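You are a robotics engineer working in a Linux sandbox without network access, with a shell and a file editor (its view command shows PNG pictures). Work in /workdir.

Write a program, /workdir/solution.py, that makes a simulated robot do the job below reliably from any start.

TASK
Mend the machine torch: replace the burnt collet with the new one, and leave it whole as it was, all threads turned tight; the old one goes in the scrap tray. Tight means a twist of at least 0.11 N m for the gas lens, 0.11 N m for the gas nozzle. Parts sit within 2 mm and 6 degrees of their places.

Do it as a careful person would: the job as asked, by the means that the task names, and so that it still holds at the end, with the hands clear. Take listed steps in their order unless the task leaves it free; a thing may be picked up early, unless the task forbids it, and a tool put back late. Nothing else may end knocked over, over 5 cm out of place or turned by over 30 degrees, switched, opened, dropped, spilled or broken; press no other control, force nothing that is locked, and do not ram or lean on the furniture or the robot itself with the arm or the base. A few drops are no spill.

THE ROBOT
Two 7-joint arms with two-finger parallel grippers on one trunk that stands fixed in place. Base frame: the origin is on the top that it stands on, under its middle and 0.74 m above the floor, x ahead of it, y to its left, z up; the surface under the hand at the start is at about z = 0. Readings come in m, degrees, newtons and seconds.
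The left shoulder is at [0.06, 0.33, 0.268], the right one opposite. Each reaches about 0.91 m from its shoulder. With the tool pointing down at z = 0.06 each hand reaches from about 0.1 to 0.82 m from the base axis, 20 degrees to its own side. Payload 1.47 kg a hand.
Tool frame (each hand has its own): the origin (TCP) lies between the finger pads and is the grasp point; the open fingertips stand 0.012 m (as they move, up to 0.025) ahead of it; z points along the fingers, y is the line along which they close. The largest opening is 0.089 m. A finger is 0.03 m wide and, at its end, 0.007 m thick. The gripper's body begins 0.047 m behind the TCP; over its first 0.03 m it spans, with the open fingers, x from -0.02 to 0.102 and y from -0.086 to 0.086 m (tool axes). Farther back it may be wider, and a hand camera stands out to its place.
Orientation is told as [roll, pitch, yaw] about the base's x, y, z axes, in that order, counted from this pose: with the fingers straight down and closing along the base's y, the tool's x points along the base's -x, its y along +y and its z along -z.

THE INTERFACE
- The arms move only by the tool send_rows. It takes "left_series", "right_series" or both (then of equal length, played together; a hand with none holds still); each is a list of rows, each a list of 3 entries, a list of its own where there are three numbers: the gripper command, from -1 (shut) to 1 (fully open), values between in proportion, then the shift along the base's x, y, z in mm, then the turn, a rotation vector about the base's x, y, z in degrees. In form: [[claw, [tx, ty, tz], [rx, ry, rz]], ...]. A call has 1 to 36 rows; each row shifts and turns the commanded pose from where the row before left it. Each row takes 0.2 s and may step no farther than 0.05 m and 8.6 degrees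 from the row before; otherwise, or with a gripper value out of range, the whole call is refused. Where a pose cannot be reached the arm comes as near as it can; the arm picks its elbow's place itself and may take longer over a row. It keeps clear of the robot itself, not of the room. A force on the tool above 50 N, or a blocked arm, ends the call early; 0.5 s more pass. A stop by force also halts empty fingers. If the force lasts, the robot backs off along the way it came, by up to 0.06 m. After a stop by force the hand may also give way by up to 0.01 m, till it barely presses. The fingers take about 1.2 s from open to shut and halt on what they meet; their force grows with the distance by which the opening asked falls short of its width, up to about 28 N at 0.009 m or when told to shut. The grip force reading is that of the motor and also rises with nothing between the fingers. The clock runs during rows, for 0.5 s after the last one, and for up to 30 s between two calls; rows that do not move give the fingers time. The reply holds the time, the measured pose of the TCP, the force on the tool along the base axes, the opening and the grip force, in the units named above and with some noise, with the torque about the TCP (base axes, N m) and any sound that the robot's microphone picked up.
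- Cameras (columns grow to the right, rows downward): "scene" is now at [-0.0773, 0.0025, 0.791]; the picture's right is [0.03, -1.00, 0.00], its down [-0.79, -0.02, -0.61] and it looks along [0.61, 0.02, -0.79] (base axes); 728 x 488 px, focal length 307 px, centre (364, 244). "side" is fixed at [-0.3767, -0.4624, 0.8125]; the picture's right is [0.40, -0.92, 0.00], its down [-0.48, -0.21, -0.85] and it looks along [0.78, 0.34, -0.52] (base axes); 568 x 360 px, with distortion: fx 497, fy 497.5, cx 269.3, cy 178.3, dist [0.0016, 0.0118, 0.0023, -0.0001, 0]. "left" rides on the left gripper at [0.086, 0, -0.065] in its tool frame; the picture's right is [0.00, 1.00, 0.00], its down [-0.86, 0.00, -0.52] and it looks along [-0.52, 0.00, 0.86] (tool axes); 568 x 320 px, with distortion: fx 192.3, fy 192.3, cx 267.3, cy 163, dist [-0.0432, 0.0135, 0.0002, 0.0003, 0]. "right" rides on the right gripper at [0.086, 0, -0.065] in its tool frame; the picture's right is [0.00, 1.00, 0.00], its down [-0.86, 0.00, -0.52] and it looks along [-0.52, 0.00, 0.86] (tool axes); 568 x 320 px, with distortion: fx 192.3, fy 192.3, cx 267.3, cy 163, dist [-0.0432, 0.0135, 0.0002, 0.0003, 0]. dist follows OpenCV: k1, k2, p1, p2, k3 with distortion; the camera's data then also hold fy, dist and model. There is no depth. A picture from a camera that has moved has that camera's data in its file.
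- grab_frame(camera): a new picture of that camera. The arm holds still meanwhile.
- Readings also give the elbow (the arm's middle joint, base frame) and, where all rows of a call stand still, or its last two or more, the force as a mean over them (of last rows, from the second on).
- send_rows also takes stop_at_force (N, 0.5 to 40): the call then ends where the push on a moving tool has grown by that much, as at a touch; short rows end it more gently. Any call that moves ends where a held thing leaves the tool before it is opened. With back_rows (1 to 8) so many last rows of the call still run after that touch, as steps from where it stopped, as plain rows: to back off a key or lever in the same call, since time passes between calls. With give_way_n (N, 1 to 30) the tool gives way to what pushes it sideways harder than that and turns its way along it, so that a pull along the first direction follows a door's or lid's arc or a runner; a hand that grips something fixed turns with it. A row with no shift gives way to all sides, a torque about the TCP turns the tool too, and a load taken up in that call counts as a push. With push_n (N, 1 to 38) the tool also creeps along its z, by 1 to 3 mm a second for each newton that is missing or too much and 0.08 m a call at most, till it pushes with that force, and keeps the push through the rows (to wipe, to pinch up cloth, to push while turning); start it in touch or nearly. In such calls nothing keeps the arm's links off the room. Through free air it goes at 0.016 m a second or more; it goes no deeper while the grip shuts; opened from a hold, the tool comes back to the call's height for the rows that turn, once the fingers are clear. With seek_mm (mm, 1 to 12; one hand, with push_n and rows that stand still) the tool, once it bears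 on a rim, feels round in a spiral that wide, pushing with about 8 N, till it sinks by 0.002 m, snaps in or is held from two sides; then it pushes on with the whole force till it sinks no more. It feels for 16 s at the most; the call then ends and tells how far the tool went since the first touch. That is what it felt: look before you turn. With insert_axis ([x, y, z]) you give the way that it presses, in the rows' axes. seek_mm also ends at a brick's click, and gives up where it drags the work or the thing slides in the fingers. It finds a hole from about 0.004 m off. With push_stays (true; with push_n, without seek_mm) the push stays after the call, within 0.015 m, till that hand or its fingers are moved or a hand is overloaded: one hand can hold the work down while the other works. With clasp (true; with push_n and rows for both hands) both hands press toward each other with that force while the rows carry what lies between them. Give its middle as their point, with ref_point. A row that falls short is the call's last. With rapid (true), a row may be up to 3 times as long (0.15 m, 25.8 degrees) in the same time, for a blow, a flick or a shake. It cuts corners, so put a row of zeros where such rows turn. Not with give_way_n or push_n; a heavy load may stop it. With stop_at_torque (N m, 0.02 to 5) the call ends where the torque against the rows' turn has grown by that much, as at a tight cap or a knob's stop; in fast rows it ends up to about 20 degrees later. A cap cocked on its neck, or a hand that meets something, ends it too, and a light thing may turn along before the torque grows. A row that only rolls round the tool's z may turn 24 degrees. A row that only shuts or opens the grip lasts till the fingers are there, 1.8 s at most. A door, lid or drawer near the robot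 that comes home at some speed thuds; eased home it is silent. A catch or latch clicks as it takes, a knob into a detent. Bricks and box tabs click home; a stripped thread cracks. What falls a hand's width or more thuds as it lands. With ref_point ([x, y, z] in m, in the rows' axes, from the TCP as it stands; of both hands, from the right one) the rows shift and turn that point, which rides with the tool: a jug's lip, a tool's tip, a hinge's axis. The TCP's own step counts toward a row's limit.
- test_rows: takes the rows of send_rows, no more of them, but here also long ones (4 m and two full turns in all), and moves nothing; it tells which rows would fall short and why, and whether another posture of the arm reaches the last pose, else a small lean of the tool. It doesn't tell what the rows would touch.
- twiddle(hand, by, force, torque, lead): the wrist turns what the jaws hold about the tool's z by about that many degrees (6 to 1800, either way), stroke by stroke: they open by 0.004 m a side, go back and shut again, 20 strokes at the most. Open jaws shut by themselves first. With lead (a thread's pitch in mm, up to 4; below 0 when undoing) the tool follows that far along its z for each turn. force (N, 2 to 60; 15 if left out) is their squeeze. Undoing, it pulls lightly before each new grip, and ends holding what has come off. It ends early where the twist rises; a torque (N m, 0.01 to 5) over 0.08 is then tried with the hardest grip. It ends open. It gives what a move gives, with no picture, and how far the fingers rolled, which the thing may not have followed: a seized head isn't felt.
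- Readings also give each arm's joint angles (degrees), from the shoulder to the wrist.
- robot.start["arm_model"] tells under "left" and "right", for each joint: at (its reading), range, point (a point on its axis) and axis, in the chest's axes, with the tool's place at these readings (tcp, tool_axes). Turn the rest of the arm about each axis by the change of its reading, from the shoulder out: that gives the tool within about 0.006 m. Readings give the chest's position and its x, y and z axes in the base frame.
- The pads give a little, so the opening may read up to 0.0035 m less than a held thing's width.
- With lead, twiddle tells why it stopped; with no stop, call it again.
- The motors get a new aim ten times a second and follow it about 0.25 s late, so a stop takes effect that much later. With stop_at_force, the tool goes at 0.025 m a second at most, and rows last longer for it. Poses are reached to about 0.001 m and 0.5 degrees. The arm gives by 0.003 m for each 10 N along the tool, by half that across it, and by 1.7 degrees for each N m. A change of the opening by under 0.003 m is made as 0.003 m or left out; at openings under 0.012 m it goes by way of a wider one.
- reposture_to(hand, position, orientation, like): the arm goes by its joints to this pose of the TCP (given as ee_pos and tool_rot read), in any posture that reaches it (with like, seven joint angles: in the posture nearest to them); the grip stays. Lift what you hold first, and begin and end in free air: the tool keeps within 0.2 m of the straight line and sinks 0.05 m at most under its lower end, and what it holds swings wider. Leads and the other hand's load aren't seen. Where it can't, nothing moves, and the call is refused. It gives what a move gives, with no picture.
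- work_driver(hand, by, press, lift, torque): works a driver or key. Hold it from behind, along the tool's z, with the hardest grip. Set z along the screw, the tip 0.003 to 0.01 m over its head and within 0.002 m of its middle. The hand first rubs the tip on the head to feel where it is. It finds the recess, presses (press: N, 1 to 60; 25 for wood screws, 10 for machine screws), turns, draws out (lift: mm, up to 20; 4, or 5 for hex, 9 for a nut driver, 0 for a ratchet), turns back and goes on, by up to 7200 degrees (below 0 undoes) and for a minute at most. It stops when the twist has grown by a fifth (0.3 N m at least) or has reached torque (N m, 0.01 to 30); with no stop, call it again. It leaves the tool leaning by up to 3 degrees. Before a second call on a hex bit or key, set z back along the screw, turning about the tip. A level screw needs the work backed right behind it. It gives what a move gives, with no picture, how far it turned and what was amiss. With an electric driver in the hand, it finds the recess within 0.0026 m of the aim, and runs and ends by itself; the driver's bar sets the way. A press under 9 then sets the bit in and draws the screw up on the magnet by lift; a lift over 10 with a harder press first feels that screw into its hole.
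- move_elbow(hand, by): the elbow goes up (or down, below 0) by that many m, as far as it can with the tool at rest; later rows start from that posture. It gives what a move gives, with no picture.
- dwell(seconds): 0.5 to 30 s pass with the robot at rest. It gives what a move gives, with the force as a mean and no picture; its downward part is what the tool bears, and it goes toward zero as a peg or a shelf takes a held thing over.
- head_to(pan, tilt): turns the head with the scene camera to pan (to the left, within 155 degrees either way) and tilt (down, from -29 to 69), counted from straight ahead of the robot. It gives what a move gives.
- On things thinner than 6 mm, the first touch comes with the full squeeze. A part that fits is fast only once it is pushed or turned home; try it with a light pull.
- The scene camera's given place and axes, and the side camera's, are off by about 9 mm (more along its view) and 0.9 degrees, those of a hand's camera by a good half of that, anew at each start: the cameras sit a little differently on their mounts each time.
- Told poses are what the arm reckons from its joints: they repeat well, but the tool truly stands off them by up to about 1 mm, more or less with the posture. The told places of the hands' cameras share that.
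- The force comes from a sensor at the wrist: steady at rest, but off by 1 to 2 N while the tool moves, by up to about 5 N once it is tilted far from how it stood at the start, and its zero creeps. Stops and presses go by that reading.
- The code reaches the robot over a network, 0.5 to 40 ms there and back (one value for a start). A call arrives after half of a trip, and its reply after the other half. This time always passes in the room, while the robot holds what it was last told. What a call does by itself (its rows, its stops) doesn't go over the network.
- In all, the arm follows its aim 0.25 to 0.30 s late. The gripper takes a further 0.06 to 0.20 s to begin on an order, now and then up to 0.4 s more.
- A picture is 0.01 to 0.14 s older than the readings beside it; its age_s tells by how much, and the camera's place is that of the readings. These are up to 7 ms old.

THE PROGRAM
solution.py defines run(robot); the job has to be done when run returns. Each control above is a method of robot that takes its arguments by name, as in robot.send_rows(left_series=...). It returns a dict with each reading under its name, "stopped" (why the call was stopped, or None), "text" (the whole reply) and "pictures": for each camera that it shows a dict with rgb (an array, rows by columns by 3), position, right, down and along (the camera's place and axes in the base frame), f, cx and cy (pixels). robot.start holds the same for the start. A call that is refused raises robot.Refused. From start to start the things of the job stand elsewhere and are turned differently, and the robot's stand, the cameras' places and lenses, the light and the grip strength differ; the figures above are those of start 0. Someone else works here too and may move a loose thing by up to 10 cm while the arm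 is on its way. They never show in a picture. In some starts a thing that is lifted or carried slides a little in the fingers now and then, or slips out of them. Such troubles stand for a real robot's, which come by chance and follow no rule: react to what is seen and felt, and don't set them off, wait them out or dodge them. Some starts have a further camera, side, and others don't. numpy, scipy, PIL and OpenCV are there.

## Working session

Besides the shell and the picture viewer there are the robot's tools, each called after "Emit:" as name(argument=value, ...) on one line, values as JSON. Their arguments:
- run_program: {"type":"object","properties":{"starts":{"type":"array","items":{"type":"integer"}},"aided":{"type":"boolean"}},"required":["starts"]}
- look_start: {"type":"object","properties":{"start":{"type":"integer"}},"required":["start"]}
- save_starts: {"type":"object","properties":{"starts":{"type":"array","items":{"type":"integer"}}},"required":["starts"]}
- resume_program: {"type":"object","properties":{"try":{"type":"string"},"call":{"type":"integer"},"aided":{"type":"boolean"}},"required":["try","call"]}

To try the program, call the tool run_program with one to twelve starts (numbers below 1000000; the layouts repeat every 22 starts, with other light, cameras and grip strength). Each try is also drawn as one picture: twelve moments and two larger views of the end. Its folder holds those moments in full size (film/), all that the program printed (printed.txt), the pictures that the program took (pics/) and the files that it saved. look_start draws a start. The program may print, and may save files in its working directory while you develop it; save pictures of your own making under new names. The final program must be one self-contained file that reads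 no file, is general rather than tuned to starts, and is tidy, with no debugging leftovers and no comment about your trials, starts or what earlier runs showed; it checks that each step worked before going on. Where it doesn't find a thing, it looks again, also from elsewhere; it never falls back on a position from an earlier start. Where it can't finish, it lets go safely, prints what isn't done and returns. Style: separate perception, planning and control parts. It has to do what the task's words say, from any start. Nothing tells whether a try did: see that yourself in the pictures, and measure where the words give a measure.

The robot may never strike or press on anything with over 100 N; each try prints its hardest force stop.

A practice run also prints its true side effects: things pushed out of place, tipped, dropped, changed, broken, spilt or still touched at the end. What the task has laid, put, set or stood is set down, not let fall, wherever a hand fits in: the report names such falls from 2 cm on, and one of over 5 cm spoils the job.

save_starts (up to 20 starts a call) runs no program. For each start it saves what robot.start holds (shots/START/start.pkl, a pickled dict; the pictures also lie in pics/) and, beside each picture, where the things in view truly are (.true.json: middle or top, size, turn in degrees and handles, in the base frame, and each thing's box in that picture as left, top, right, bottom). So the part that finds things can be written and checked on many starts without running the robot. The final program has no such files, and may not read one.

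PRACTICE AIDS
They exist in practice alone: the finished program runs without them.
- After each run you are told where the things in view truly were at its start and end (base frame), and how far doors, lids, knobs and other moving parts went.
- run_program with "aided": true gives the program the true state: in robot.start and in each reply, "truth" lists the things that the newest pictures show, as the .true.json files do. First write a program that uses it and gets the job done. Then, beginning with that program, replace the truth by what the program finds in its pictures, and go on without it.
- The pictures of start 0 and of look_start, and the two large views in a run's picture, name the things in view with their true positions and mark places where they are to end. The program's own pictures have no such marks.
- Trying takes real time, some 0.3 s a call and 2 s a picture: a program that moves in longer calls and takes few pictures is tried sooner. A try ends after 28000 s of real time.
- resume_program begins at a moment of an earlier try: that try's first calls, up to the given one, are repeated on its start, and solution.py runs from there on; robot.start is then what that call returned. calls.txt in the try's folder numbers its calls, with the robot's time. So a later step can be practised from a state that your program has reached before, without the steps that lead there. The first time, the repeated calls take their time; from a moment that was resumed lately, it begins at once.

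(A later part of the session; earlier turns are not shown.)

```bash
cd /workdir && cat src/f2_fallen* src/f3_eyes*
```

```text
def evidence(view, colour, others):
    """For each pixel, from -1 to 1, how much it tells of a thing of this colour that is none of the others."""
    window = (0, 0, *view.image.shape[1::-1])
    alike = [pose(piece) for other, pose in others.items() for piece in (*other.painted.get(colour, ()), *other.plain)]
    unsure = cv2.dilate(view.stencil(view.own + alike, window), None)
    hidden = view.stencil([piece for other in others.items() for piece in view.showing(*other, window)], window)
    return np.pad(((1 - unsure) * np.maximum(2 * view.mask(colour) - 1, 0.7 * hidden - 1))[1:-1, 1:-1], 1)


def read(view, image, points):
    """The image's values where a two-dimensional array of points falls in the view."""
    pixels = view.project(points.reshape(-1, 3)).reshape(*points.shape[:-1], 2)
    return sample(image, pixels, cv2.INTER_LINEAR)


def sightings(views, thing, others):
    """The (vote, place) pairs at which the views agree on a patch of the thing's colour, the likeliest first."""
    size, found, spots = np.sqrt(thing.areas.sum()), [], []
    ball = 0.3 * size * np.vstack([np.eye(3), -np.eye(3), np.zeros(3)])
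    signs = [(view, np.maximum(evidence(view, thing.colour, others), 0)) for view in views]
    for view, sign in signs:
        _, _, stats, middles = cv2.connectedComponentsWithStats((sign > 0.1).astype(np.uint8))
        for pixel, area in zip(middles[1:], stats[1:, cv2.CC_STAT_AREA]):
            ray = np.vstack([view.lift(pixel, height) for height in np.arange(0.002, 0.15, 0.002)])
            if 0.1 < area / (size * view.focal[0] / max(view.depth(ray[5]), 0.03)) ** 2 < 4:
                votes = np.mean([read(*other, ray[:, None] + ball).mean(1) for other in signs], axis=0)
                votes *= 1 - 2 * ray[:, 2]
                found.append((votes.max(), np.average(ray, axis=0, weights=votes.astype(float) ** 8 + 1e-30)))
    for vote, spot in sorted(found, key=lambda entry: -entry[0]):
        if all(np.linalg.norm(spot - other) > 0.015 for _, other in spots):
            spots.append((vote, spot))
    return spots


class Hunt:
    """A random search for the pose, however turned, in which a thing near a spot best covers its colours."""

    def __init__(self, views, thing, spot, others):
        self.views, self.thing, self.spot = views, thing, spot
        self.signs = {colour: [evidence(view, colour, others) for view in views] for colour in thing.skin}
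        self.neighbours = [(other, pose.inverse()) for other, pose in others.items()
                           if other.distance(pose.inverse()([spot])) < 0.07]
        self.chance = np.random.default_rng(0)

    def cover(self, middles, turns):
        """For each pose: the area in view that covers the right colour less the rest, and all of that area."""
        axes, covered, whole = turns.as_matrix().transpose(0, 2, 1), 0.0, 0.0
        for colour, (points, normals) in self.thing.skin.items():
            points, normals = middles[:, None] + (points - self.thing.middle) @ axes, normals @ axes
            sunk = np.zeros(points[:, ::8].shape[:2], bool)
            for other, inward in self.neighbours:
                sunk |= other.distance(inward(points[:, ::8].reshape(-1, 3))).reshape(sunk.shape) < -0.0015
            for view, sign in zip(self.views, self.signs[colour]):
                toward = view.camera.place - self.spot
                facing = np.maximum(normals @ toward / np.linalg.norm(toward), 0)
                covered += (facing * read(view, sign, points)).sum(1) - 8 * sunk.sum(1)
                whole += facing.sum(1)
        return covered, whole

    def score(self, pose):
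        return float(np.divide(*self.cover(pose([self.thing.middle]), Rotation.from_matrix([pose.axes])))[0])

    def best(self, count=2400):
        """Starts from many poses. Round by round, the better ones found families of poses ever nearer to them."""
        corners, size = np.vstack(self.thing.shape) - self.thing.middle, 1
        middles, turns = np.tile(self.spot, (count, 1)), Rotation.from_quat(self.chance.normal(size=(count, 4)))
        for stage in range(12):
            middles[:, 2] = np.maximum(middles[:, 2], -(corners @ turns.as_matrix()[:, 2].T).min(0) - 0.001)
            families = self.cover(middles, turns)[0].reshape(-1, size)
            kept = np.argsort(-families.max(1))[:max(300 >> stage // 2, 12)]
            founders, size = kept * size + families.argmax(1)[kept], count // len(kept)
            parents, reach = np.repeat(founders, size), 0.8 ** stage * np.tile(np.linspace(0, 1, size), len(kept))
            shifts, spins = self.chance.normal(size=(2, len(parents), 3)) * reach[:, None]
            middles, turns = middles[parents] + 0.005 * shifts, Rotation.from_rotvec(0.3 * spins) * turns[parents]
        return Pose(middles[0], turns[0].as_matrix()) * Pose(-self.thing.middle)


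def bare(part):
    """The part as it looks when all of it is in the open."""
    return BARE_ELECTRODE if part is ELECTRODE else part


def fallen_pose(views, part, spot, world):
    """The pose of a part that has come to rest near this spot, flat or leaning, and a score of up to 1."""
    others = world.without(part)
    hunt, options = Hunt(views, bare(part), spot, others), []
    spread = (0.002, 0.002, 0.002, 5, 5, 5 if part.symmetry else 0)
    for _ in range(3):
        free = hunt.best()
        middle = free(part.middle)
        flat = part.at_rest((*middle[:2], GROUNDS[world.bearer(middle)]), part.levelled(free, part.attitudes))
        fits = [(free, 0.0), (flat, 0.0)] if part is ELECTRODE else [
            measure(views, part, free, Pose(middle, free.axes), spread, others), locate(views, part, flat, others)]
        options += [(hunt.score(pose) + share + favour, pose) for (pose, share), favour in zip(fits, (0, 0.15))]
    pose = max(options, key=lambda option: option[0])[1]
    return pose.raised(max(-part.bottom(pose), 0)), hunt.score(pose)


ORIGINAL_PARTS = (OLD_COLLET, ELECTRODE, LENS, NOZZLE, GUIDE)


class Eyes:
    """Takes the pictures, and keeps the world and the grips in line with them."""

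    def __init__(self, robot, world):
        self.robot, self.world, self.mounts = robot, world, {}
        self.overview = None

    def view(self, camera, own=()):
        return View(self.robot.grab_frame(camera=camera)["pictures"][camera], self.mounts.get(camera), own)

    def hand(self, arm):
        own = finger_pieces(arm.tool, arm.opening)
        return self.view(arm.side, own)

    def scene(self, place):
        tilt = np.degrees(np.arctan2(0.8, np.hypot(*place[:2]) + 0.08))
        self.robot.head_to(pan=heading(place), tilt=float(min(tilt, 68)))
        return self.view("scene")

    def find_torch(self):
        """Looks about with the head till it sees the torch, whose place is then known to a few centimetres."""
        whole = torch_with({part: Pose(part.seat) for part in ORIGINAL_PARTS})
        for bearing in (0, 45, -45, 90, -90):
            torch = Pose(turn("z", bearing) @ (0.5, 0, 0))
            for _ in range(2):
                self.overview = self.scene(torch.place)
                leaflet = find([self.overview], LEAFLET, {}, (0, 0), 1.1)
                torch = find([self.overview], whole, {LEAFLET: leaflet} if leaflet else {}, (0, 0), 1.0, least=0.5)
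                if torch is None:
                    break
            else:
                self.world.update({TORCH: torch, **{part: torch * Pose(part.seat) for part in ORIGINAL_PARTS}})
                self.find_loose([self.overview], LEAFLET, torch.place, 0.7)
                return
        raise Trouble("the torch is nowhere to be seen")

    def calibrate(self, side, views):
        """Finds how this hand's camera sits on its mount, and tells whether that worked."""
        fitted, rough = self.world.fitted(), self.world[TORCH]
        torch, others = torch_with(fitted), self.world.without(TORCH, *fitted)
        pose = rough if self.mounts else find(views, torch, others, rough.place, 0.08, least=0.5)
        if pose is None:
            return False
        mount, pose, share = calibrate(views, torch, pose, others)
        if share < 0.55:
            return False
        if not self.mounts:
            self.mounts["scene"] = sighting_mount(self.overview, rough(torch.middle), pose(torch.middle))
            self.overview.remount(self.mounts["scene"])
        self.mounts[side] = mount
        self.world.move(TORCH, pose)
        return True

    def find_loose(self, views, thing, near, radius, held=None, least=0.55):
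        """Looks for a thing that stands on the bench, and tells whether it is found."""
        others = {**self.world.without(thing, *self.world.riders(thing)), **(held or {})}

        def faces_the_work(pose):
            return pose.inverse()(self.world[TORCH].place)[1] < 0

        pose = find(views, thing, others, near, radius, faces_the_work if thing is LEAFLET else None, least)
        if pose is None:
            return False
        pose = locate(views, thing, pose, others)[0]
        if thing is HOLDER:
            pose = max(pose, pose * Pose.level(0, 0, 0, 180),
                       key=lambda option: agreement(views, thing, option, others, 0.004)[0])
        elif thing in self.world and thing.symmetry == 180 and abs(wrap(pose.yaw - self.world[thing].yaw)) > 90:
            pose = pose * Pose.level(0, 0, 0, 180)
        self.world.move(thing, pose)
        return True

    def leads(self, views, part, centre):
        """The spots round this centre at which a closer look may find the part."""
        spots = [pose(part.middle) for pose in self.world.sockets(part) if apart(pose.place, centre) < 0.08]
        spots += [spot for vote, spot in sightings(views, bare(part), self.world.without(part))
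                  if vote > 0.2 and apart(spot, centre) < 0.35][:5]
        return [*spots[:3], np.array([*centre[:2], 0.002]), *spots[3:]]

    def find_part(self, views, part, spot):
        """Looks for a part near this spot, in a socket or however it has fallen, and tells whether it is found."""
        others = self.world.without(part)
        options = [(agreement(views, part, pose, others, 0.002)[0], pose)
                   for pose in self.world.sockets(part) if apart(pose.place, spot) < 0.03]
        score, pose = max(options, key=lambda option: option[0], default=(0.0, None))
        if score > 0.35:
            self.world[part] = pose
            return True
        for place in [place for vote, place in sightings(views, bare(part), others)
                      if vote > 0.5 and apart(place, spot) < 0.1][:3]:
            pose, score = fallen_pose(views, part, place, self.world)
            if score > 0.2:
                self.world[part] = pose
                return True
        return False

    def misses(self, view, thing, held=None):
        """Whether the view shows the thing's place without the thing."""
        others = {**self.world.without(thing), **(held or {})}
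        pose = self.world[thing]
        score, weight, _ = likeness(view, thing if upright(pose) else bare(thing), pose, others, 0.005)
        return weight > 0.15 and score < 0.35

    def track(self, view, held=None):
        """Follows the things on the bench that someone has moved, and tells whether there are any."""
        moved = False
        for thing, pose in self.world.without(TORCH, LEAFLET).items():
            if upright(pose) and pose.place[2] < 0.002 and self.misses(view, thing, held):
                moved |= self.find_loose([view], thing, pose(thing.middle), 0.13, held, 0.65)
        return moved

    def refine(self, views, thing, held=None):
        """Fits the place of a thing, or of the torch with what is on it, to these close views."""
        pose, parts = self.world[thing], self.world.fitted() if thing is TORCH else {}
        others = {**self.world.without(thing, *parts), **(held or {})}
        if thing is TORCH:
            pose, share = measure(views, torch_with(parts), pose, pose, (0.0015, 0.0015, 0, 0, 0, 0.5), others)
        else:
            pose, share = locate(views, thing, pose, others)
        if share > 0.35:
            self.world.move(thing, pose)
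        return share > 0.35

    def measure_lean(self, views):
        """Fits how the electrode leans in the holder's hole, and tells whether it is there."""
        hole = self.world.small_hole()
        self.world[ELECTRODE], share = measure(views, ELECTRODE, hole, hole.raised(HOLE_DEPTH / 2),
                                               (0.0003, 0.0003, 0, 3, 3, 0), self.world.without(ELECTRODE), FAR)
        return share > 0.35

    def check_grip(self, arm, view, pressed=False):
        """Corrects the grip by the picture. A part that has been `pressed` on something may lean.

        One picture can't tell a slide down from a shift toward the camera,
        so only a change that is too large for a shift counts as a slide.
        """
        pose = arm.tool * arm.grip
        found = (electrode_in_hand(view, pose, arm.tool, pressed) if arm.load is ELECTRODE
                 else part_in_hand(view, arm.load, pose, arm.tool, pressed, self.world))
        arm.grip = arm.tool.inverse() * found
```

```bash
cd /workdir && cat src/g_plan* src/h_arm*
```

```text
# ----------------------------------------------------------------------------
# Planning
# ----------------------------------------------------------------------------

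FINGER_REACH = 0.0245    # from the TCP to the tips of nearly shut fingers
FINGER_HALF_WIDTH = 0.013
FINGER_ROOM = 0.020      # how much wider than a part the fingers open round it
TIGHT_ROOM = 0.006       # the same, where other things leave no more
FULL_OPENING = 0.0887
UPPER_ARM, FOREARM, WRIST_BACK, WRIST_ASIDE, ARM_STRETCH = 0.298, 0.351, 0.247, 0.076, 0.632
MOST_SWING = 115.0       # of the hand's camera, from pointing away from the shoulder
MOST_TILT = 65.0
LEAST_BEND = 20.0        # of the wrist; a straighter one may flip over


def tool_axes(yaw, tilt=0.0):
    """The fingers point down, tilted toward the camera's side, which lies at `yaw`."""
    return turn("z", yaw) @ turn("y", -tilt) @ np.diag([1.0, -1.0, -1.0])


def tilt_of(tool):
    return float(np.degrees(np.arccos(np.clip(-tool.axes[2, 2], -1, 1))))


def tilt_cost(tilt):
    return (tilt / 12) ** 2 if tilt < MOST_TILT else np.inf


def tips_height(tool):
    return tool((0, 0, FINGER_REACH))[2] - FINGER_HALF_WIDTH * abs(tool.axes[2, 0])


def hovering(tool, height):
    """The pose from which open fingers come down to this one, square to their closing line, with tips this high."""
    way = UP - tool.axes[2, 1] * tool.axes[:, 1]
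    return tool.shifted(max(height - tips_height(tool), 0) * way / way[2])


def hand_balls(opening):
    """Balls (x, y, z, radius) that fill out the hand, in the tool's frame."""
    balls = [(0.086, 0, -0.068, 0.024), (0.05, 0, -0.085, 0.015),
             (0, 0, -0.13, 0.048), (0, 0, -0.18, 0.045), (0, 0, -0.24, 0.055)]
    for side in (-1, 1):
        balls += [(x, side * (opening / 2 + 0.004), z, 0.0045)
                  for x in (-0.011, 0, 0.011) for z in (0.019, 0.010, 0.001)]
        balls += [(x, side * (opening / 2 + 0.007), -0.012, 0.009) for x in (-0.007, 0.007)]
        balls += [(0, side * (opening / 2 + 0.013), -0.030, 0.017), (0, side * (opening / 2 + 0.022), -0.058, 0.020),
                  (0, side * 0.035, -0.068, 0.022), (0, side * 0.02, -0.09, 0.04)]
    return np.array(balls)


def held_balls(part, grip):
    corners = np.vstack([piece[::4] if len(piece) > 8 else piece for piece in part.shape])
    return np.column_stack([grip(corners), np.zeros(len(corners))])


def between(start, end, spin, share):
    """The pose part way along a straight move that turns by `spin` about the vertical."""
    rest = turn("z", -spin) @ end.axes @ start.axes.T
    lean = Rotation.from_rotvec(share * Rotation.from_matrix(rest).as_rotvec()).as_matrix()
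    return Pose(start.place + share * (end.place - start.place), turn("z", share * spin) @ lean @ start.axes)


def steps(start, end, spin, length, angle=8.0):
    """Poses evenly along a straight move, no farther apart than this; the last is its end."""
    rest = Rotation.from_matrix(turn("z", -spin) @ end.axes @ start.axes.T).magnitude()
    count = max(np.linalg.norm(end.place - start.place) / length, (abs(spin) + np.degrees(rest)) / angle, 1)
    count = int(np.ceil(count))
    return [between(start, end, spin, (k + 1) / count) for k in range(count)]


def rise(world, part, pose):
    """How far a part has to rise from this pose till it is free to move sideways."""
    bearer = world.bearer(pose.place)
    if world.socket(pose) is TORCH:
        return part.seat[2] + part.entry + 0.007 - pose.place[2]
    return max(0.015, bearer.height + 0.008 - part.bottom(pose)) if bearer in (HOLDER, TRAY) else 0.015


def resting(part, spot, attitudes):
    """The poses in which a part rests on a spot with one of these attitudes, whichever way it faces."""
    return [part.at_rest(spot, turn("z", yaw) @ axes) for axes in attitudes
            for yaw in range(0, 360 if part.symmetry or axes[2, 2] < 0.9 else 1, 30)]


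def upright_grasps(part, pose, exact):
    """Lists of the tool's poses for taking a standing part, each with a penalty. `exact` ones suit its seat."""
    for aside in (0,) if exact else (0, -0.009, 0.009):
        for tilt in (0,) if exact and part.thread else (0, 10, 20, 30, 40):
            tips = (0, 0, part.pinch + 0.005 * np.tan(np.radians(tilt)))
            yield 10 * (aside != 0), [pose * Pose(tips, tool_axes(yaw, tilt)) * Pose((aside, 0, -FINGER_REACH))
                                      for yaw in range(0, 360, 180 if part.symmetry else 15)]


def fallen_grasps(part, pose):
    """Lists of the tool's poses for taking a part that is not upright, each with one closing line and a penalty."""
    axes = part.unspun(pose).axes
    lines = [(axes @ turn("z", spin)[:, 1], part.holds, 0) for spin in range(0, 180, 90 if part.symmetry else 30)]
    if not part.symmetry and part is not ELECTRODE:
        lines.append((axes[:, 2], [part.height / 2], 3))
    most_slope = max(0.3, min(abs(line[2]) for line, *_ in lines))
    for bite, shallow in ((0.006, 0), (0.003, 3), (0.0, 6 if part is ELECTRODE else 20)):
        for line, holds, endwise in (entry for entry in lines if abs(entry[0][2]) <= most_slope):
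            down = line[2] * line - UP
            down /= np.linalg.norm(down)
            attitudes = [np.column_stack([np.cross(across, down), across, down]) @ turn("y", tilt)
                         for across in (line, -line) for tilt in (0, -20, 20, -35, 35, -45, 45, -55, 55)]
            for rank, hold in enumerate(holds):
                for aside in (0, bite - FINGER_HALF_WIDTH, FINGER_HALF_WIDTH - bite):
                    pad = Pose((aside, 0, FINGER_REACH - bite)).inverse()
                    yield (shallow + endwise + 50 * line[2] ** 2 + rank + (aside != 0),
                           [Pose(pose((0, 0, hold)), attitude) * pad for attitude in attitudes])


def grip_on(part, pose, tool):
    """The part's pose in the tool's frame once the fingers have shut on it and centred it."""
    grip = tool.inverse() * pose
    return Pose(grip.place * (1, 0, 1) - (0, part.ends(grip.axes[1]).mean(), 0), grip.axes)


def holding(part, grip, berth):
    """The tool's poses that hold a part at this berth. A round part may be spun about its axis."""
    if part.symmetry:
        spins = [0]
    else:
        spins = range(0, 360, 15) if upright(berth) else [heading(-berth.axes[2]) - heading(grip.axes[2])]
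    return [berth * Pose(axes=turn("z", spin)) * grip.inverse() for spin in spins]


@dataclass
class Grasp:
    cost: float = np.inf
    tool: Pose = None
    opening: float = 0.0


class Planner:
    """Chooses one arm's poses and ways among the things in `world` (thing: pose)."""

    def __init__(self, side, shoulders, world):
        self.side, self.world = side, world
        self.shoulder = shoulders[side]
        self.fixtures = [(HEAD_POST, Pose())] + [(ARM_FOOT, Pose.level(*at[:2], z)) for other, at in shoulders.items()
                                                 for z in ((0,) if other == side else (0, 0.15))]
        self.failed = []    # grasps that have not worked

    def bearing(self, place):
        return heading(place - self.shoulder)

    def swing(self, tool):
        return wrap(tool.yaw - self.bearing(tool.place))

    def wrist(self, tool):
        """Where the forearm ends."""
        along = tool.axes[:, 2]
        back = self.shoulder - tool.place
        inward = back - (back @ along) * along
        return tool.place - WRIST_BACK * along + WRIST_ASIDE * inward / np.linalg.norm(inward)

    def stretch(self, tool):
        """How far the arm's two long links have to span."""
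        return float(np.linalg.norm(self.wrist(tool) - self.shoulder))

    def bend(self, tool):
        """How much more steeply than the forearm the fingers point down, with the elbow up."""
        span, stretch = self.wrist(tool) - self.shoulder, self.stretch(tool)
        cosine = (stretch ** 2 + FOREARM ** 2 - UPPER_ARM ** 2) / (2 * stretch * FOREARM)
        outward = tool.axes[:, 2] @ turn("z", self.bearing(tool.place))[:, 0]
        return np.degrees(np.arctan2(-tool.axes[2, 2], outward) + np.arcsin(span[2] / stretch)
                          - np.arccos(np.clip(cosine, -1, 1)))

    def reaches(self, tool):
        return (apart(tool.place, self.shoulder) > 0.19 and self.stretch(tool) <= ARM_STRETCH
                and self.bend(tool) > LEAST_BEND)

    def gaps(self, tools, balls, things):
        """For each pose, the room that the hand and forearm leave to each of the things, fixtures and bench."""
        centres = []
        for tool in tools:
            wrist = self.wrist(tool)
            forearm = wrist + np.outer((0, 0.14, 0.28, 0.42), self.shoulder + 0.2 * UP - wrist)
            centres.append(np.vstack([tool(balls[:, :3]), forearm]))
        centres, radii = np.vstack(centres), np.concatenate([balls[:, 3], np.full(4, 0.06)])
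        things = [*things.items(), *self.fixtures, (BENCH, Pose())]
        return np.column_stack([(thing.distance(pose.inverse()(centres)).reshape(len(tools), -1) - radii).min(1)
                                - 0.01 * (thing is LEAFLET) for thing, pose in things])

    def costs(self, tools, opening, things, lift=0.0):
        """How awkward each pose is among these things, with room to rise from it; infinite if it can't be taken."""
        costs = np.full(len(tools), np.inf)
        fit = [k for k, tool in enumerate(tools) if tilt_of(tool) < MOST_TILT and abs(self.swing(tool)) <= MOST_SWING
               and self.reaches(tool) and self.reaches(tool.raised(lift))]
        if fit:
            gaps = self.gaps([tools[k].raised(h) for k in fit for h in (0, lift)], hand_balls(opening), things)
            for k, gap in zip(fit, gaps.reshape(len(fit), 2, -1).min(1)):
                if gap.min() > 0.002:
                    costs[k] = (4 * (np.maximum(1 - gap[:-1] / 0.035, 0) ** 2).sum() + tilt_cost(tilt_of(tools[k]))
                                + 0.5 * (self.swing(tools[k]) / MOST_SWING) ** 2
                                + max(self.stretch(tools[k]) - 0.60, 0) / 0.04)
        return costs

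    def allows(self, tool, opening):
        return bool(np.isfinite(self.costs([tool], opening, self.world)[0]))

    def obstacles(self, part, pose):
        """The things to keep clear of, when the hand has to come close to a part with this pose."""
        socket = self.world.socket(pose)
        return self.world.without(part, *([socket, *self.world.riders(socket)] if socket else []))

    def placing(self, part, grip, berths):
        """The least cost of holding the part at one of these berths, and the tool's pose for it."""
        tools = [tool for berth in berths for tool in holding(part, grip, berth)]
        costs = self.costs([tool.raised(0.003) for tool in tools], part.span(grip.axes[1]) + FINGER_ROOM,
                           self.obstacles(part, berths[0]), rise(self.world, part, berths[0]))
        return float(costs.min()), tools[int(np.argmin(costs))]

    def grasp(self, part, pose, berths, most=np.inf):
        """The best grasp, at less than the `most` cost, for taking the part from this pose to one of these berths."""
        if upright(pose):
            exact = TORCH in (self.world.socket(pose), self.world.socket(berths[0]))
            options, things = list(upright_grasps(part, pose, exact)), self.obstacles(part, pose)
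        else:
            options, things = list(fallen_grasps(part, pose)), {**self.world, part: pose}
        stands, best = all(map(upright, berths)), Grasp(most)
        for room, cramped in ((FINGER_ROOM, 0), (TIGHT_ROOM, 20)):
            for penalty, tools in options:
                opening, penalty = part.span(tools[0].axes[:, 1] @ pose.axes) + room, penalty + cramped
                tools = [tool for tool in tools if penalty + tilt_cost(tilt_of(tool))
                         + (tilt_cost(angle(tool.axes[:, 2], -pose.axes[:, 2])) if stands else 0) < best.cost]
                costs = self.costs(tools, opening, things, rise(self.world, part, pose)) + penalty
                for cost, tool in sorted(zip(costs, tools), key=lambda option: option[0]):
                    cost += 10 * sum(np.linalg.norm(tool.place - other.place) < 0.005
                                     and np.trace(tool.axes.T @ other.axes) > 2.97 for other in self.failed)
                    if cost < best.cost:
                        cost += self.placing(part, grip_on(part, pose, tool), berths)[0]
                        best = Grasp(cost, tool, opening) if cost < best.cost else best
        return best if best.tool else Grasp()

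    def within_reach(self, tool):
        """This pose, drawn in toward the shoulder as far as it has to be."""
        inward = turn("z", self.bearing(tool.place)) @ (-0.005, 0, 0)
        while self.stretch(tool) > ARM_STRETCH and apart(tool.place, self.shoulder) > 0.3:
            tool = tool.shifted(inward)
        return tool

    def way(self, start, goal, swing, balls, things):
        """Legs (pose, spin) up, across and down, no higher than keeps the hand clear. It turns with little tilt.

        `swing` is the camera's present swing, with the full turns that the wrist has made.
        """
        spin = wrap(self.bearing(goal.place) - self.bearing(start.place)) + self.swing(goal) - swing
        wanted = np.minimum(self.gaps([start, goal], balls, things).min(0) - 0.003, 0.025)
        options = []
        for height in np.arange(min(start.place[2], goal.place[2]), 0.46, 0.03):
            first, last = (self.within_reach(end.raised(max(height - end.place[2], 0))) for end in (start, goal))
            legs = [(first, 0.0), (last, spin), (goal, 0.0)]
            if max(tilt_of(start), tilt_of(goal)) > 12 and abs(spin) > 20:
                second, third = (self.within_reach(Pose(end.place, tool_axes(end.yaw))) for end in (first, last))
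                legs[1:2] = [(second, 0.0), (third, spin), (last, 0.0)]
            tools = [tool for (begin, _), (end, turning) in zip([(start, 0.0), *legs], legs)
                     for tool in steps(begin, end, turning, 0.012)]
            options.append(((self.gaps(tools, balls, things) - wanted).min(), legs))
            if options[-1][0] >= 0:
                break
        return max(options, key=lambda option: option[0])[1]

    def viewpoints(self, spot, height):
        """Poses, at least this high over a spot, from which the hand's camera looks at it from up to three sides."""
        poses = []
        for swing in (-95, 0, 95):
            axes = tool_axes(self.bearing(spot) + swing)
            wanted = [Pose(spot + z * UP + axes[:, 0] * (0.6 * z - 0.047), axes) for z in np.arange(height, 0.3, 0.03)]
            tools = [self.within_reach(tool) for tool in wanted]
            poses += [tool for tool, aim, cost in zip(tools, wanted, self.costs(tools, 0.05, self.world))
                      if cost < 6 and apart(tool.place, aim.place) < height][:1]
        return poses

    def rest_pose(self):
        """Out to its own side, clear of the work and of the scene camera's view."""
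        bearing = 65.0 * np.sign(self.shoulder[1])
        place = self.shoulder + turn("z", bearing) @ (0.33, 0, 0.15)
        return Pose(place, tool_axes(bearing - 90.0 * np.sign(bearing)))

    def free_spot(self, part, roomy=False):
        """A place near the torch for the part, with room round it for the hand; if `roomy`, for a tilted hand."""
        torch, (along, aside, wanted) = self.world[TORCH], (0.40, 0.22, 0.16) if roomy else (0.14, 0.14, 0.075)
        spots = torch([(x, y, 0) for x in np.arange(-along, along, 0.02) for y in np.arange(-aside, aside + 0.01, 0.02)])
        room = np.min([thing.distance(pose.inverse()(spots + 0.005 * UP))
                       for thing, pose in [*self.world.items(), *self.fixtures] if thing is not part], axis=0)
        scores = [min(gap, wanted) - 0.1 * apart(spot, torch.place)
                  - 2 * max(self.stretch(Pose(spot + 0.15 * UP, tool_axes(0))) - (0.52 if roomy else 0.59), 0)
                  - max(0.28 - apart(spot, self.shoulder), 0) - max(0.2 - apart(spot, (0, 0)), 0)
                  for spot, gap in zip(spots, room)]
        return spots[int(np.argmax(scores))]


def best_grasp(planners, part, pose, berths, most=np.inf):
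    """The planner whose arm suits best for this move, and its grasp. The first planner is preferred."""
    first, best = planners[0], planners[0].grasp(part, pose, berths, most)
    other = planners[1].grasp(part, pose, berths, min(best.cost, most) - 3)
    return (planners[1], replace(other, cost=other.cost + 3)) if other.tool else (first, best)


def stopover(planners, part, pose, berths):
    """A pose on the bench from which the part is more easily taken to these berths; None if there is no need."""
    least, stop = best_grasp(planners, part, pose, berths)[1].cost, None
    if least < 45 or (part is ELECTRODE and upright(pose)):
        return None
    spots = {tuple(planner.free_spot(part, roomy=not upright(pose))) for planner in planners}
    attitudes = [np.eye(3)] if upright(pose) else [part.levelled(pose, [side]) for side in part.sides]
    attitudes = sorted(attitudes, key=lambda axes: -axes[2] @ pose.axes[2])[:2]
    for option in (option for spot in spots for option in resting(part, spot, attitudes)):
        cost = 5 + best_grasp(planners, part, option, berths, least - 5)[1].cost
        if cost < least:
            cost += best_grasp(planners, part, pose, [option], least - cost)[1].cost
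            least, stop = (cost, option) if cost < least else (least, stop)
    if np.isinf(least):     # it may take more stages; the first brings it into the open as it is
        for spot in (spot for spot in spots if apart(spot, pose.place) > 0.05):
            for option in resting(part, spot, [part.levelled(pose, part.attitudes)]):
                cost = best_grasp(planners, part, pose, [option], least)[1].cost
                least, stop = (cost, option) if cost < least else (least, stop)
    return stop


# ----------------------------------------------------------------------------
# Control
# ----------------------------------------------------------------------------

STILL = (np.zeros(3), np.zeros(3))
MOST_ROWS = 36


class Arm:
    """Moves one arm and its gripper. `aim` is the commanded pose and `tool` the measured one."""

    def __init__(self, robot, side, planner):
        self.robot, self.side, self.planner = robot, side, planner
        self.readings = robot.start
        self.aim, self.asked_opening = self.tool, self.opening
        self.load, self.grip = None, None
        model = robot.start["arm_model"][side]
        self.wrist_sense = -np.sign(np.dot(model["axis"][6], model["tool_axes"][2]))

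    def reading(self, name):
        return np.array(self.readings[f"{self.side}_{name}"], float)

    @property
    def tool(self):
        axes = Rotation.from_euler("xyz", self.reading("tool_rot"), degrees=True).as_matrix()
        return Pose(self.reading("ee_pos"), axes @ np.diag([-1.0, 1.0, -1.0]))

    @property
    def opening(self):
        return float(self.reading("width"))

    @property
    def swing(self):
        """The camera's swing from pointing away from the shoulder, as the wrist is wound."""
        wound = self.wrist_sense * self.reading("joint angles")[6]
        return wound + wrap(self.planner.swing(self.tool) - wound)

    @property
    def held(self):
        """The part in the hand, if there is one, with its pose."""
        return {self.load: self.tool * self.grip} if self.load else {}

    def holds(self, part, grip):
        return -0.0033 - part.taper < self.opening - part.span(grip.axes[1]) < 0.002

    def send(self, moves, **options):
        """Plays (shift, turn) rows, and tells whether something stopped them."""
        claw = float(np.clip(2 * self.asked_opening / FULL_OPENING - 1, -1, 1))
        # The robot takes shifts in tenths of a millimetre, so each row makes up for the one before.
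        totals = np.round(np.cumsum([np.zeros(3)] + [shift for shift, _ in moves], axis=0), 4)
        moves = list(zip(np.diff(totals, axis=0), (spin for _, spin in moves)))
        for first in range(0, len(moves), MOST_ROWS):
            batch, before = moves[first:first + MOST_ROWS], self.aim
            rows = [[claw, np.round(1000 * shift, 1).tolist(), spin.tolist()] for shift, spin in batch]
            self.readings = self.robot.send_rows(**{f"{self.side}_series": rows}, **options)
            for shift, spin in batch:
                self.aim = Pose(self.aim.place + shift,
                                Rotation.from_rotvec(spin, degrees=True).as_matrix() @ self.aim.axes)
            stopped = self.readings["stopped"]
            if stopped and "on the row's line" in stopped:
                way = self.aim.place - before.place
                self.aim = before.shifted(way * ((self.tool.place - before.place) @ way) / (way @ way + 1e-12))
            elif stopped or "push_n" in options or np.linalg.norm(self.aim.place - self.tool.place) > 0.005:
                self.aim = self.tool
            if self.load and not self.holds(self.load, self.grip):
                part, self.load = self.load, None
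                raise Slip(part, self.tool.place)
            if stopped:
                return True
        return False

    def follow(self, legs, pace, **options):
        """Goes straight from pose to pose; each leg is (pose, spin about the vertical)."""
        tools = [self.aim]
        for goal, spin in legs:
            tools += steps(tools[-1], goal, spin, pace) + [goal]
        moves = [(b.place - a.place, Rotation.from_matrix(b.axes @ a.axes.T).as_rotvec(degrees=True))
                 for a, b in zip(tools, tools[1:])]
        return self.send(moves, **options)

    def go(self, legs, pace):
        """Follows the legs through free air. A push may have left the robot's aim off; that is made up for."""
        goal = legs[-1][0]
        for _ in range(2):
            if self.follow(legs, pace):
                raise Setback("the hand has met something")
            miss = np.linalg.norm(self.tool.place - goal.place)
            if miss < 0.0015:
                return
            self.aim, legs = self.tool, [(goal, 0.0)]
        if miss > 0.004:
            raise Setback("the arm has fallen short")

    def move(self, goal):
        self.go([(goal, wrap(goal.yaw - self.aim.yaw))], 0.03)

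    def travel(self, goal):
        """Goes round and over the things on the bench to this pose."""
        balls = hand_balls(self.opening)
        if self.load:
            balls = np.vstack([balls, held_balls(self.load, self.grip)])
        legs = self.planner.way(self.aim, goal, self.swing, balls, self.planner.world.without(self.load))
        self.go(legs, 0.03 if self.load else 0.04)

    def feel(self, goal, force, pace=0.005):
        """Goes slowly toward the goal, and tells whether it touched something on the way."""
        return self.follow([(goal, wrap(goal.yaw - self.aim.yaw))], pace, stop_at_force=force)

    def seek(self, force=6):
        """Feels round in a spiral till the held part sinks, then pushes it home."""
        self.send([STILL] * 2, push_n=force, seek_mm=4, insert_axis=[0, 0, -1])

    def roll(self, degrees, rate, lead=0.0, **options):
        """Turns about the vertical, rising by `lead` for each turn to the left."""
        count = int(np.ceil(abs(degrees) / rate))
        row = (lead * degrees / 360 / max(count, 1) * UP, degrees / max(count, 1) * UP)
        return self.send([row] * count + [STILL], **options)

    def resists_pull(self):
        """Lifts the held part a little, and comes down again if it holds the hand back."""
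        self.send([STILL] * 2)
        before = self.reading("force")[2]
        self.send([(0.003 * UP, np.zeros(3)), STILL, STILL])
        resists = self.reading("force")[2] < before - 4
        if resists:
            self.send([(-0.003 * UP, np.zeros(3)), STILL])
        return resists

    def open(self, opening):
        self.load, self.asked_opening = None, opening
        self.send([STILL])

    def shut_on(self, part, grip):
        self.asked_opening = 0.0
        self.send([STILL])
        if not self.holds(part, grip):
            raise Setback(f"the fingers have missed the {part.name}")
        self.load, self.grip = part, grip
```

```bash
cd /workdir && cat src/i_job*
```

```text
# ----------------------------------------------------------------------------
# The job
# ----------------------------------------------------------------------------

TIGHT = 0.11            # N m
FIRM = 2.2 * TIGHT      # the twist aimed at
STROKE = 220.0          # of the wrist, for each grip on a threaded part
SAFE_HEIGHT = 0.082     # over everything loose, wherever someone may have put it
SLIDE_ROOM = 0.018      # under a carried part, in case it slides down in the fingers
INSERTION_OFFSETS = (0, 0, 0.0012, -0.0012, 0)     # toward the camera, which is what it judges worst
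SEARCH_RINGS = ((0, 1), (0.17, 6), (0.34, 8))     # radius, number of places
CALIBRATION_ROUND = ((-105, 0.23), (-50, 0.19), (0, 0.25), (50, 0.19), (105, 0.23))     # swing, height


class Job:
    def __init__(self, robot):
        start, self.world = robot.start, World()
        shoulders = {side: np.add(start["chest position"], start["arm_model"][side]["point"][0])
                     for side in ("left", "right")}
        self.arms = [Arm(robot, side, Planner(side, shoulders, self.world)) for side in shoulders]
        self.arm = self.main = None     # the arm at work, and the one that suits the torch best
        self.eyes = Eyes(robot, self.world)
        self.steps = [(GUIDE, self.bench, "take the wire guide off"),
                      (NOZZLE, self.bench, "unscrew the gas nozzle"),
                      (LENS, self.bench, "unscrew the gas lens"),
                      (ELECTRODE, self.holder, "pull the electrode out"),
                      (OLD_COLLET, self.tray, "put the burnt collet in the scrap tray"),
                      (NEW_COLLET, self.seat, "fit the new collet"),
                      (ELECTRODE, self.seat, "fit the electrode"),
                      (LENS, self.seat, "screw the gas lens on"),
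                      (NOZZLE, self.seat, "screw the gas nozzle on"),
                      (GUIDE, self.seat, "fit the wire guide")]

    @property
    def planners(self):
        return [arm.planner for arm in sorted(self.arms, key=lambda arm: arm is not self.main)]

    def mend(self):
        try:
            self.survey()
        except Setback as setback:
            print(f"Looking about again, since {setback}.")
            self.survey()
        for part, destination, words in list(self.steps):
            try:
                self.transfer(part, destination)
            except Trouble as trouble:
                if part is not OLD_COLLET or self.arm.load or part in self.world.fitted():
                    raise
                print(f"Going on without the burnt collet, since {trouble}.")
            else:
                self.steps.remove((part, destination, words))
                print(f"Done: {words}.")

    def withdraw(self):
        """Sets down what is still in the hand, and takes the hand away from the work."""
        if self.arm is None:
            return
        for action in (self.free_hand, self.drop_gently, self.rest):
            try:
                action()
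            except (Trouble, Setback, self.arm.robot.Refused) as trouble:
                print(f"While withdrawing: {trouble}.")

    # Where parts go: each destination gives the poses that will do there

    def seat(self, part):
        return [self.world.seat(part)]

    def bench(self, part):
        return resting(part, self.main.planner.free_spot(part), [np.eye(3)])

    def holder(self, _):
        return [self.world.small_hole()]

    def tray(self, part):
        return resting(part, self.world[TRAY].place + GROUNDS[TRAY] * UP, [np.eye(3), *part.sides])

    def parking(self, part):
        return self.holder(part) if part is ELECTRODE else self.bench(part)

    def refuge(self, part):
        """Where the part in the hand can be set down as it is held."""
        planner = self.arm.planner
        options = [self.parking(part), resting(part, planner.free_spot(part), part.sides)]
        if part is ELECTRODE:   # it may be the holder's hole that the trouble was with
            options.reverse()
        return min(options, key=lambda berths: np.isinf(planner.placing(part, self.arm.grip, berths)[0]))

    # Looking about

    def survey(self):
        self.eyes.mounts.clear()
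        for arm in self.arms:
            arm.move(arm.aim.raised(max(0.4 - arm.aim.place[2], 0)))
            arm.travel(arm.planner.rest_pose())
        self.eyes.find_torch()
        torch = self.world[TORCH].place
        self.main = min(self.arms, key=lambda arm: arm.planner.stretch(Pose(torch + 0.2 * UP, tool_axes(0))))
        views = [self.eyes.overview, *self.use(self.main)]
        self.eyes.find_loose(views[:1], LEAFLET, torch, 0.7)
        for thing in (TRAY, HOLDER, SLOTTED_BLOCK, NEW_COLLET):
            if not self.eyes.find_loose(views, thing, torch, 0.5) and thing is not SLOTTED_BLOCK:
                self.search(thing, torch)

    def use(self, arm):
        """Brings this arm to the work and the other to rest; returns the views that calibrate its camera."""
        if self.arm not in (None, arm):
            self.rest()
        self.arm, views = arm, []
        while arm.side not in self.eyes.mounts:
            if len(views) > 2 * len(CALIBRATION_ROUND):
                raise Trouble("the torch can't be made out from the hand")
            torch, higher = self.world[TORCH].place, 0.005 * len(views)
            for swing, height in CALIBRATION_ROUND:
                over = Pose(torch + (height + higher) * UP, tool_axes(arm.planner.bearing(torch) + swing))
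                arm.travel(arm.planner.within_reach(over))
                views.append(self.eyes.hand(arm))
            self.eyes.calibrate(arm.side, views)
        return views

    def rest(self):
        self.arm.travel(self.arm.planner.rest_pose())

    def look_at(self, spot, height):
        """Views of a spot from up to three sides; the other arm takes them if it gets there much better."""
        arms = [self.arm] if self.arm.load else self.arms
        options = [(arm, arm.planner.viewpoints(spot, height)) for arm in arms]
        arm, tools = max(options, key=lambda option: len(option[1]) + 1.5 * (option[0] is self.arm))
        views = []
        for tool in tools:
            self.use(arm)
            arm.travel(tool)
            views.append(self.eyes.hand(arm))
        return views

    def search(self, thing, near):
        """Looks for a thing from above, ever farther round where it was; for a part also from close by."""
        tried = []
        for radius, count in SEARCH_RINGS:
            for bearing in np.arange(count) * 360 / count:
                centre = Pose.level(*near[:2], 0, bearing)((radius, 0, 0))
                views = self.look_at(centre, 0.23)
                if not views:
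                    continue
                if not isinstance(thing, Part):
                    if self.eyes.find_loose(views, thing, centre, 0.3, self.arm.held):
                        return
                    continue
                self.eyes.track(views[len(views) // 2])
                for spot in self.eyes.leads(views, thing, centre):
                    if all(apart(spot, other) > 0.025 for other in tried):
                        tried.append(spot)
                        close = self.look_at(spot, 0.11)
                        if len(close) > 1 and self.eyes.find_part(close, thing, spot):
                            return
        raise Trouble(f"the {thing.name} is nowhere to be seen")

    # Moving parts

    def transfer(self, part, destination):
        """Takes a part to its destination in as many stages as it needs. After a setback it finds the part anew."""
        unsure, fell = False, None
        for _ in range(12):
            try:
                if unsure:
                    self.free_hand()
                    self.search(part, self.world[part].place if part in self.world else fell)
                    if fell is None and self.may_stay(part, destination):
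                        return
                stage = self.next_stage(part, destination)
                self.pick(part, stage)
                self.put(part, stage)
                if stage == destination:
                    return
                unsure = not upright(self.world[part])  # once laid down, it may roll
            except Setback as setback:
                print(f"Trying again, since {setback}.")
                unsure, fell = True, setback.place if isinstance(setback, Slip) else fell
        raise Trouble(f"the {part.name} could not be moved")

    def may_stay(self, part, destination):
        """Whether a part that is to come off the torch is where it is wanted."""
        pose, bearer = self.world[part], self.world.bearer(destination(part)[0].place)
        there = self.world.bearer(pose.place) is bearer and (upright(pose) or bearer is TRAY)
        return there and destination != self.seat

    def next_stage(self, part, destination):
        """A part goes to its seat only from a true stand, and one that is hard to take on is first moved elsewhere."""
        pose = self.world[part]
        if destination == self.seat and not self.world.socket(pose) and angle(pose.axes[:, 2], UP) > 2:
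            destination = self.parking
        stop = stopover(self.planners, part, pose, destination(part))
        return destination if stop is None else lambda _: [stop]

    def free_hand(self):
        """Sets down a part that is being carried, or lets go of one that is not, and rises clear."""
        arm, part = self.arm, self.arm.load
        if part and part not in self.world:
            self.put(part, self.refuge)
        elif part or arm.asked_opening == 0:
            arm.open(arm.opening + 0.012)
        arm.move(arm.planner.within_reach(arm.aim.raised(0.05)))

    def drop_gently(self):
        """As a last resort, lowers a part to the bench however it is held."""
        arm = self.arm
        if arm.load:
            arm.travel(Pose(arm.planner.free_spot(arm.load) + 0.16 * UP, arm.aim.axes))
            arm.feel(arm.aim.raised(-0.15), 2)
            arm.open(arm.opening + FINGER_ROOM)
            self.free_hand()

    def pick(self, part, destination):
        grasp = self.approach(part, destination)
        arm, pose = self.arm, self.world[part]
        arm.planner.failed.append(grasp)    # till it has worked
        leeway = 0.0 if upright(pose) else 0.003    # beside a lying part the fingers may meet the ground
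        if arm.feel(grasp.raised(-leeway), 4) and (not leeway or arm.tool.place[2] > grasp.place[2] + leeway):
            raise Setback(f"a finger has met something by the {part.name}")
        arm.shut_on(part, grip_on(part, pose, Pose(arm.tool.place, grasp.axes)))
        if part.thread and part in self.world.fitted():
            self.unscrew(part, grasp)
        if arm.feel(arm.aim.raised(max(rise(self.world, part, arm.aim * arm.grip), 0)), 8):
            raise Setback(f"the {part.name} has stuck")
        del self.world[part]
        arm.planner.failed.clear()
        arm.move(arm.planner.within_reach(arm.aim.raised(SLIDE_ROOM)))

    def approach(self, part, destination):
        """Brings an open hand just over the part; returns the pose for the grasp, as the part is seen from there."""
        for _ in range(4):
            planned = self.world[part]
            planner, grasp = best_grasp(self.planners, part, planned, destination(part))
            if grasp.tool is None:
                raise Trouble(f"no hand can take the {part.name} where it has to go")
            arm = next(arm for arm in self.arms if arm.planner is planner)
            self.use(arm)
            arm.open(grasp.opening)
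            arm.travel(planner.within_reach(hovering(grasp.tool, max(part.top(planned) + 0.012, SAFE_HEIGHT))))
            view = self.eyes.hand(arm)
            if not self.eyes.track(view):
                break
        else:
            raise Setback("things keep moving")
        socket = self.world.socket(planned)
        seen = self.eyes.refine([view], socket or part) if socket or angle(planned.axes[:, 2], UP) < 2 else True
        if part is ELECTRODE and socket is HOLDER:
            seen = self.eyes.measure_lean([view, *self.side_views()])
        if not seen or self.eyes.misses(view, part):
            raise Setback(f"the {part.name} is not where it was")
        tool = self.world[part] * planned.inverse() * grasp.tool
        arm.move(hovering(tool, part.top(planned) + 0.008))
        return tool

    def side_views(self):
        arm, views = self.arm, []
        for tool in [arm.planner.within_reach(arm.aim * Pose((0, aside, 0))) for aside in (-0.05, 0.05)]:
            if arm.planner.allows(tool, arm.opening):
                arm.travel(tool)
                views.append(self.eyes.hand(arm))
        return views

    def put(self, part, destination):
        arm = self.arm
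        goal = self.carry(part, destination)
        socket = self.world.socket(goal * arm.grip)
        if socket:
            goal = self.insert(part, goal, socket)
        elif arm.feel(goal.raised(0.008), 4) or not arm.feel(goal.raised(-0.010), 2, 0.002):
            raise Setback(f"the {part.name} has not met the ground where it should")
        self.world[part] = goal * arm.grip
        if part.thread and socket:
            self.screw_on(part, goal)
        arm.open(arm.opening + FINGER_ROOM)
        if tilt_of(arm.aim) > 25:
            arm.move(arm.planner.within_reach(arm.aim * Pose((0, 0, -0.035))))
        arm.move(arm.planner.within_reach(hovering(arm.aim, part.top(self.world[part]) + 0.012)))
        if upright(self.world[part]) and self.eyes.misses(self.eyes.hand(arm), part):
            raise Setback(f"the {part.name} is not where it was put")

    def carry(self, part, destination):
        """Brings the held part over its destination; returns the tool's pose that holds it there."""
        arm = self.arm
        for _ in range(4):
            cost, goal = arm.planner.placing(part, arm.grip, destination(part))
            if np.isinf(cost):
                raise Setback(f"the {part.name} can't be put down from this grasp")
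            berth = goal * arm.grip
            height = max(rise(self.world, part, berth) + SLIDE_ROOM, SAFE_HEIGHT - part.bottom(berth))
            arm.travel(arm.planner.within_reach(goal.raised(height)))
            view = self.eyes.hand(arm)
            if upright(berth):
                self.eyes.check_grip(arm, view)
            if self.eyes.track(view, arm.held):
                continue
            bearer = self.world.bearer(berth.place)
            if bearer is None:
                return berth * arm.grip.inverse()
            before = self.world[bearer]
            if self.eyes.refine([view], bearer, arm.held) or bearer is TORCH:
                return self.world[bearer] * before.inverse() * berth * arm.grip.inverse()
            self.search(bearer, before.place)
        raise Setback("things keep moving")

    def insert(self, part, goal, socket):
        """Lowers the part home, or to the start of its thread; returns the tool's pose that holds it home."""
        arm, berth = self.arm, goal * self.arm.grip
        entry, rim = rise(self.world, part, berth), HOLE_DEPTH if socket is HOLDER else part.entry
        for attempt, aside in enumerate(INSERTION_OFFSETS):
            if attempt or socket is HOLDER:
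                arm.move(goal.raised(entry + 0.010))
                view, before = self.eyes.hand(arm), self.world[socket]
                self.eyes.check_grip(arm, view, pressed=attempt > 0)
                self.eyes.refine([view], socket, arm.held)
                berth = self.world[socket] * before.inverse() * berth
                goal = (berth * arm.grip.inverse()).shifted(turn("z", goal.yaw) @ (aside, 0, 0))
            arm.move(goal.raised(entry + 0.006))
            on_rim = part is ELECTRODE and arm.feel(goal.raised(rim - 0.005), 2, 0.001)   # a harder touch tips it
            if not on_rim and not arm.feel(goal.raised(part.thread - 0.010), 3, 0.004):
                arm.move(goal.raised(entry))
                raise Setback(f"the {part.name} has met nothing")
            if part is not ELECTRODE and arm.tool.place[2] - goal.place[2] - part.thread > 0.0018:
                arm.seek()
            short = arm.tool.place[2] - goal.place[2] - part.thread
            if short < 0.005:
                arm.grip = goal.raised(short).inverse() * berth
                return goal.raised(short)
            if on_rim:
                arm.grip = arm.tool.inverse() * (arm.tool * arm.grip).raised(rim - short)
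                goal = berth * arm.grip.inverse()
            arm.move(arm.aim.raised(max(goal.place[2] + entry - arm.aim.place[2], 0.003)))
        raise Setback(f"the {part.name} has not gone home")

    # Threads

    def rewind(self, part, place, swing):
        """Lets go of a threaded part and takes it again with the wrist turned to this swing."""
        arm, grip = self.arm, self.arm.grip
        arm.open(part.span(grip.axes[1]) + 0.014)
        arm.roll(swing - arm.swing, 23)
        arm.move(Pose(place, tool_axes(arm.aim.yaw)))
        arm.shut_on(part, grip)

    def unscrew(self, part, grasp):
        arm, risen = self.arm, self.world[part].place[2] - part.seat[2]
        home = grasp.place - risen * UP
        for _ in range(12):
            stroke = STROKE / 2 - arm.swing
            arm.roll(stroke, 15, THREAD_PITCH)
            risen += stroke * THREAD_PITCH / 360
            if risen > part.thread and not arm.resists_pull():
                return
            self.rewind(part, home + min(risen, part.thread) * UP, -STROKE / 2)
        raise Trouble(f"the {part.name} does not come off its thread")

    def screw_on(self, part, goal):
        """Turns the part till it bears well over the twist asked; a smaller margin does if the fingers slip."""
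        arm, sunk, twists = self.arm, 0.0, []
        for _ in range(12):
            self.rewind(part, goal.place + max(part.thread - sunk, 0) * UP, STROKE / 2)
            before, near_seat = arm.swing, sunk > part.thread - 0.8 * THREAD_PITCH
            if arm.roll(-STROKE, 6.5 if near_seat else 12, THREAD_PITCH, stop_at_torque=0.07):
                twists.append(self.tighten())
            sunk += (before - arm.swing) * THREAD_PITCH / 360
            if max(twists, default=0) > (FIRM if len(twists) < 3 else 1.35 * TIGHT):
                if sunk < 0.6 * part.thread:
                    raise Setback(f"the {part.name} has jammed on its thread")
                return
        raise Setback(f"the {part.name} does not come tight")

    def tighten(self):
        """Turns on by small steps; returns the highest twist that the part has borne over two of them."""
        arm, twists, borne = self.arm, [], 0.0
        while borne <= FIRM and len(twists) < 20 and arm.swing > -STROKE / 2 - 20:
            arm.roll(-2, 2)
            twists.append(arm.reading("wrist_torque")[2])
            if len(twists) > 1:
                borne = max(borne, min(twists[-2:]))
            if len(twists) > 3 and np.mean(twists[-4:]) < 0.04:
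                break
        return borne


def run(robot):
    job = Job(robot)
    try:
        job.mend()
    except (Trouble, Setback, robot.Refused) as trouble:
        print(f"Stopped, since {trouble}.")
    job.withdraw()
    for *_, words in job.steps:
        print(f"Not done: {words}.")
```

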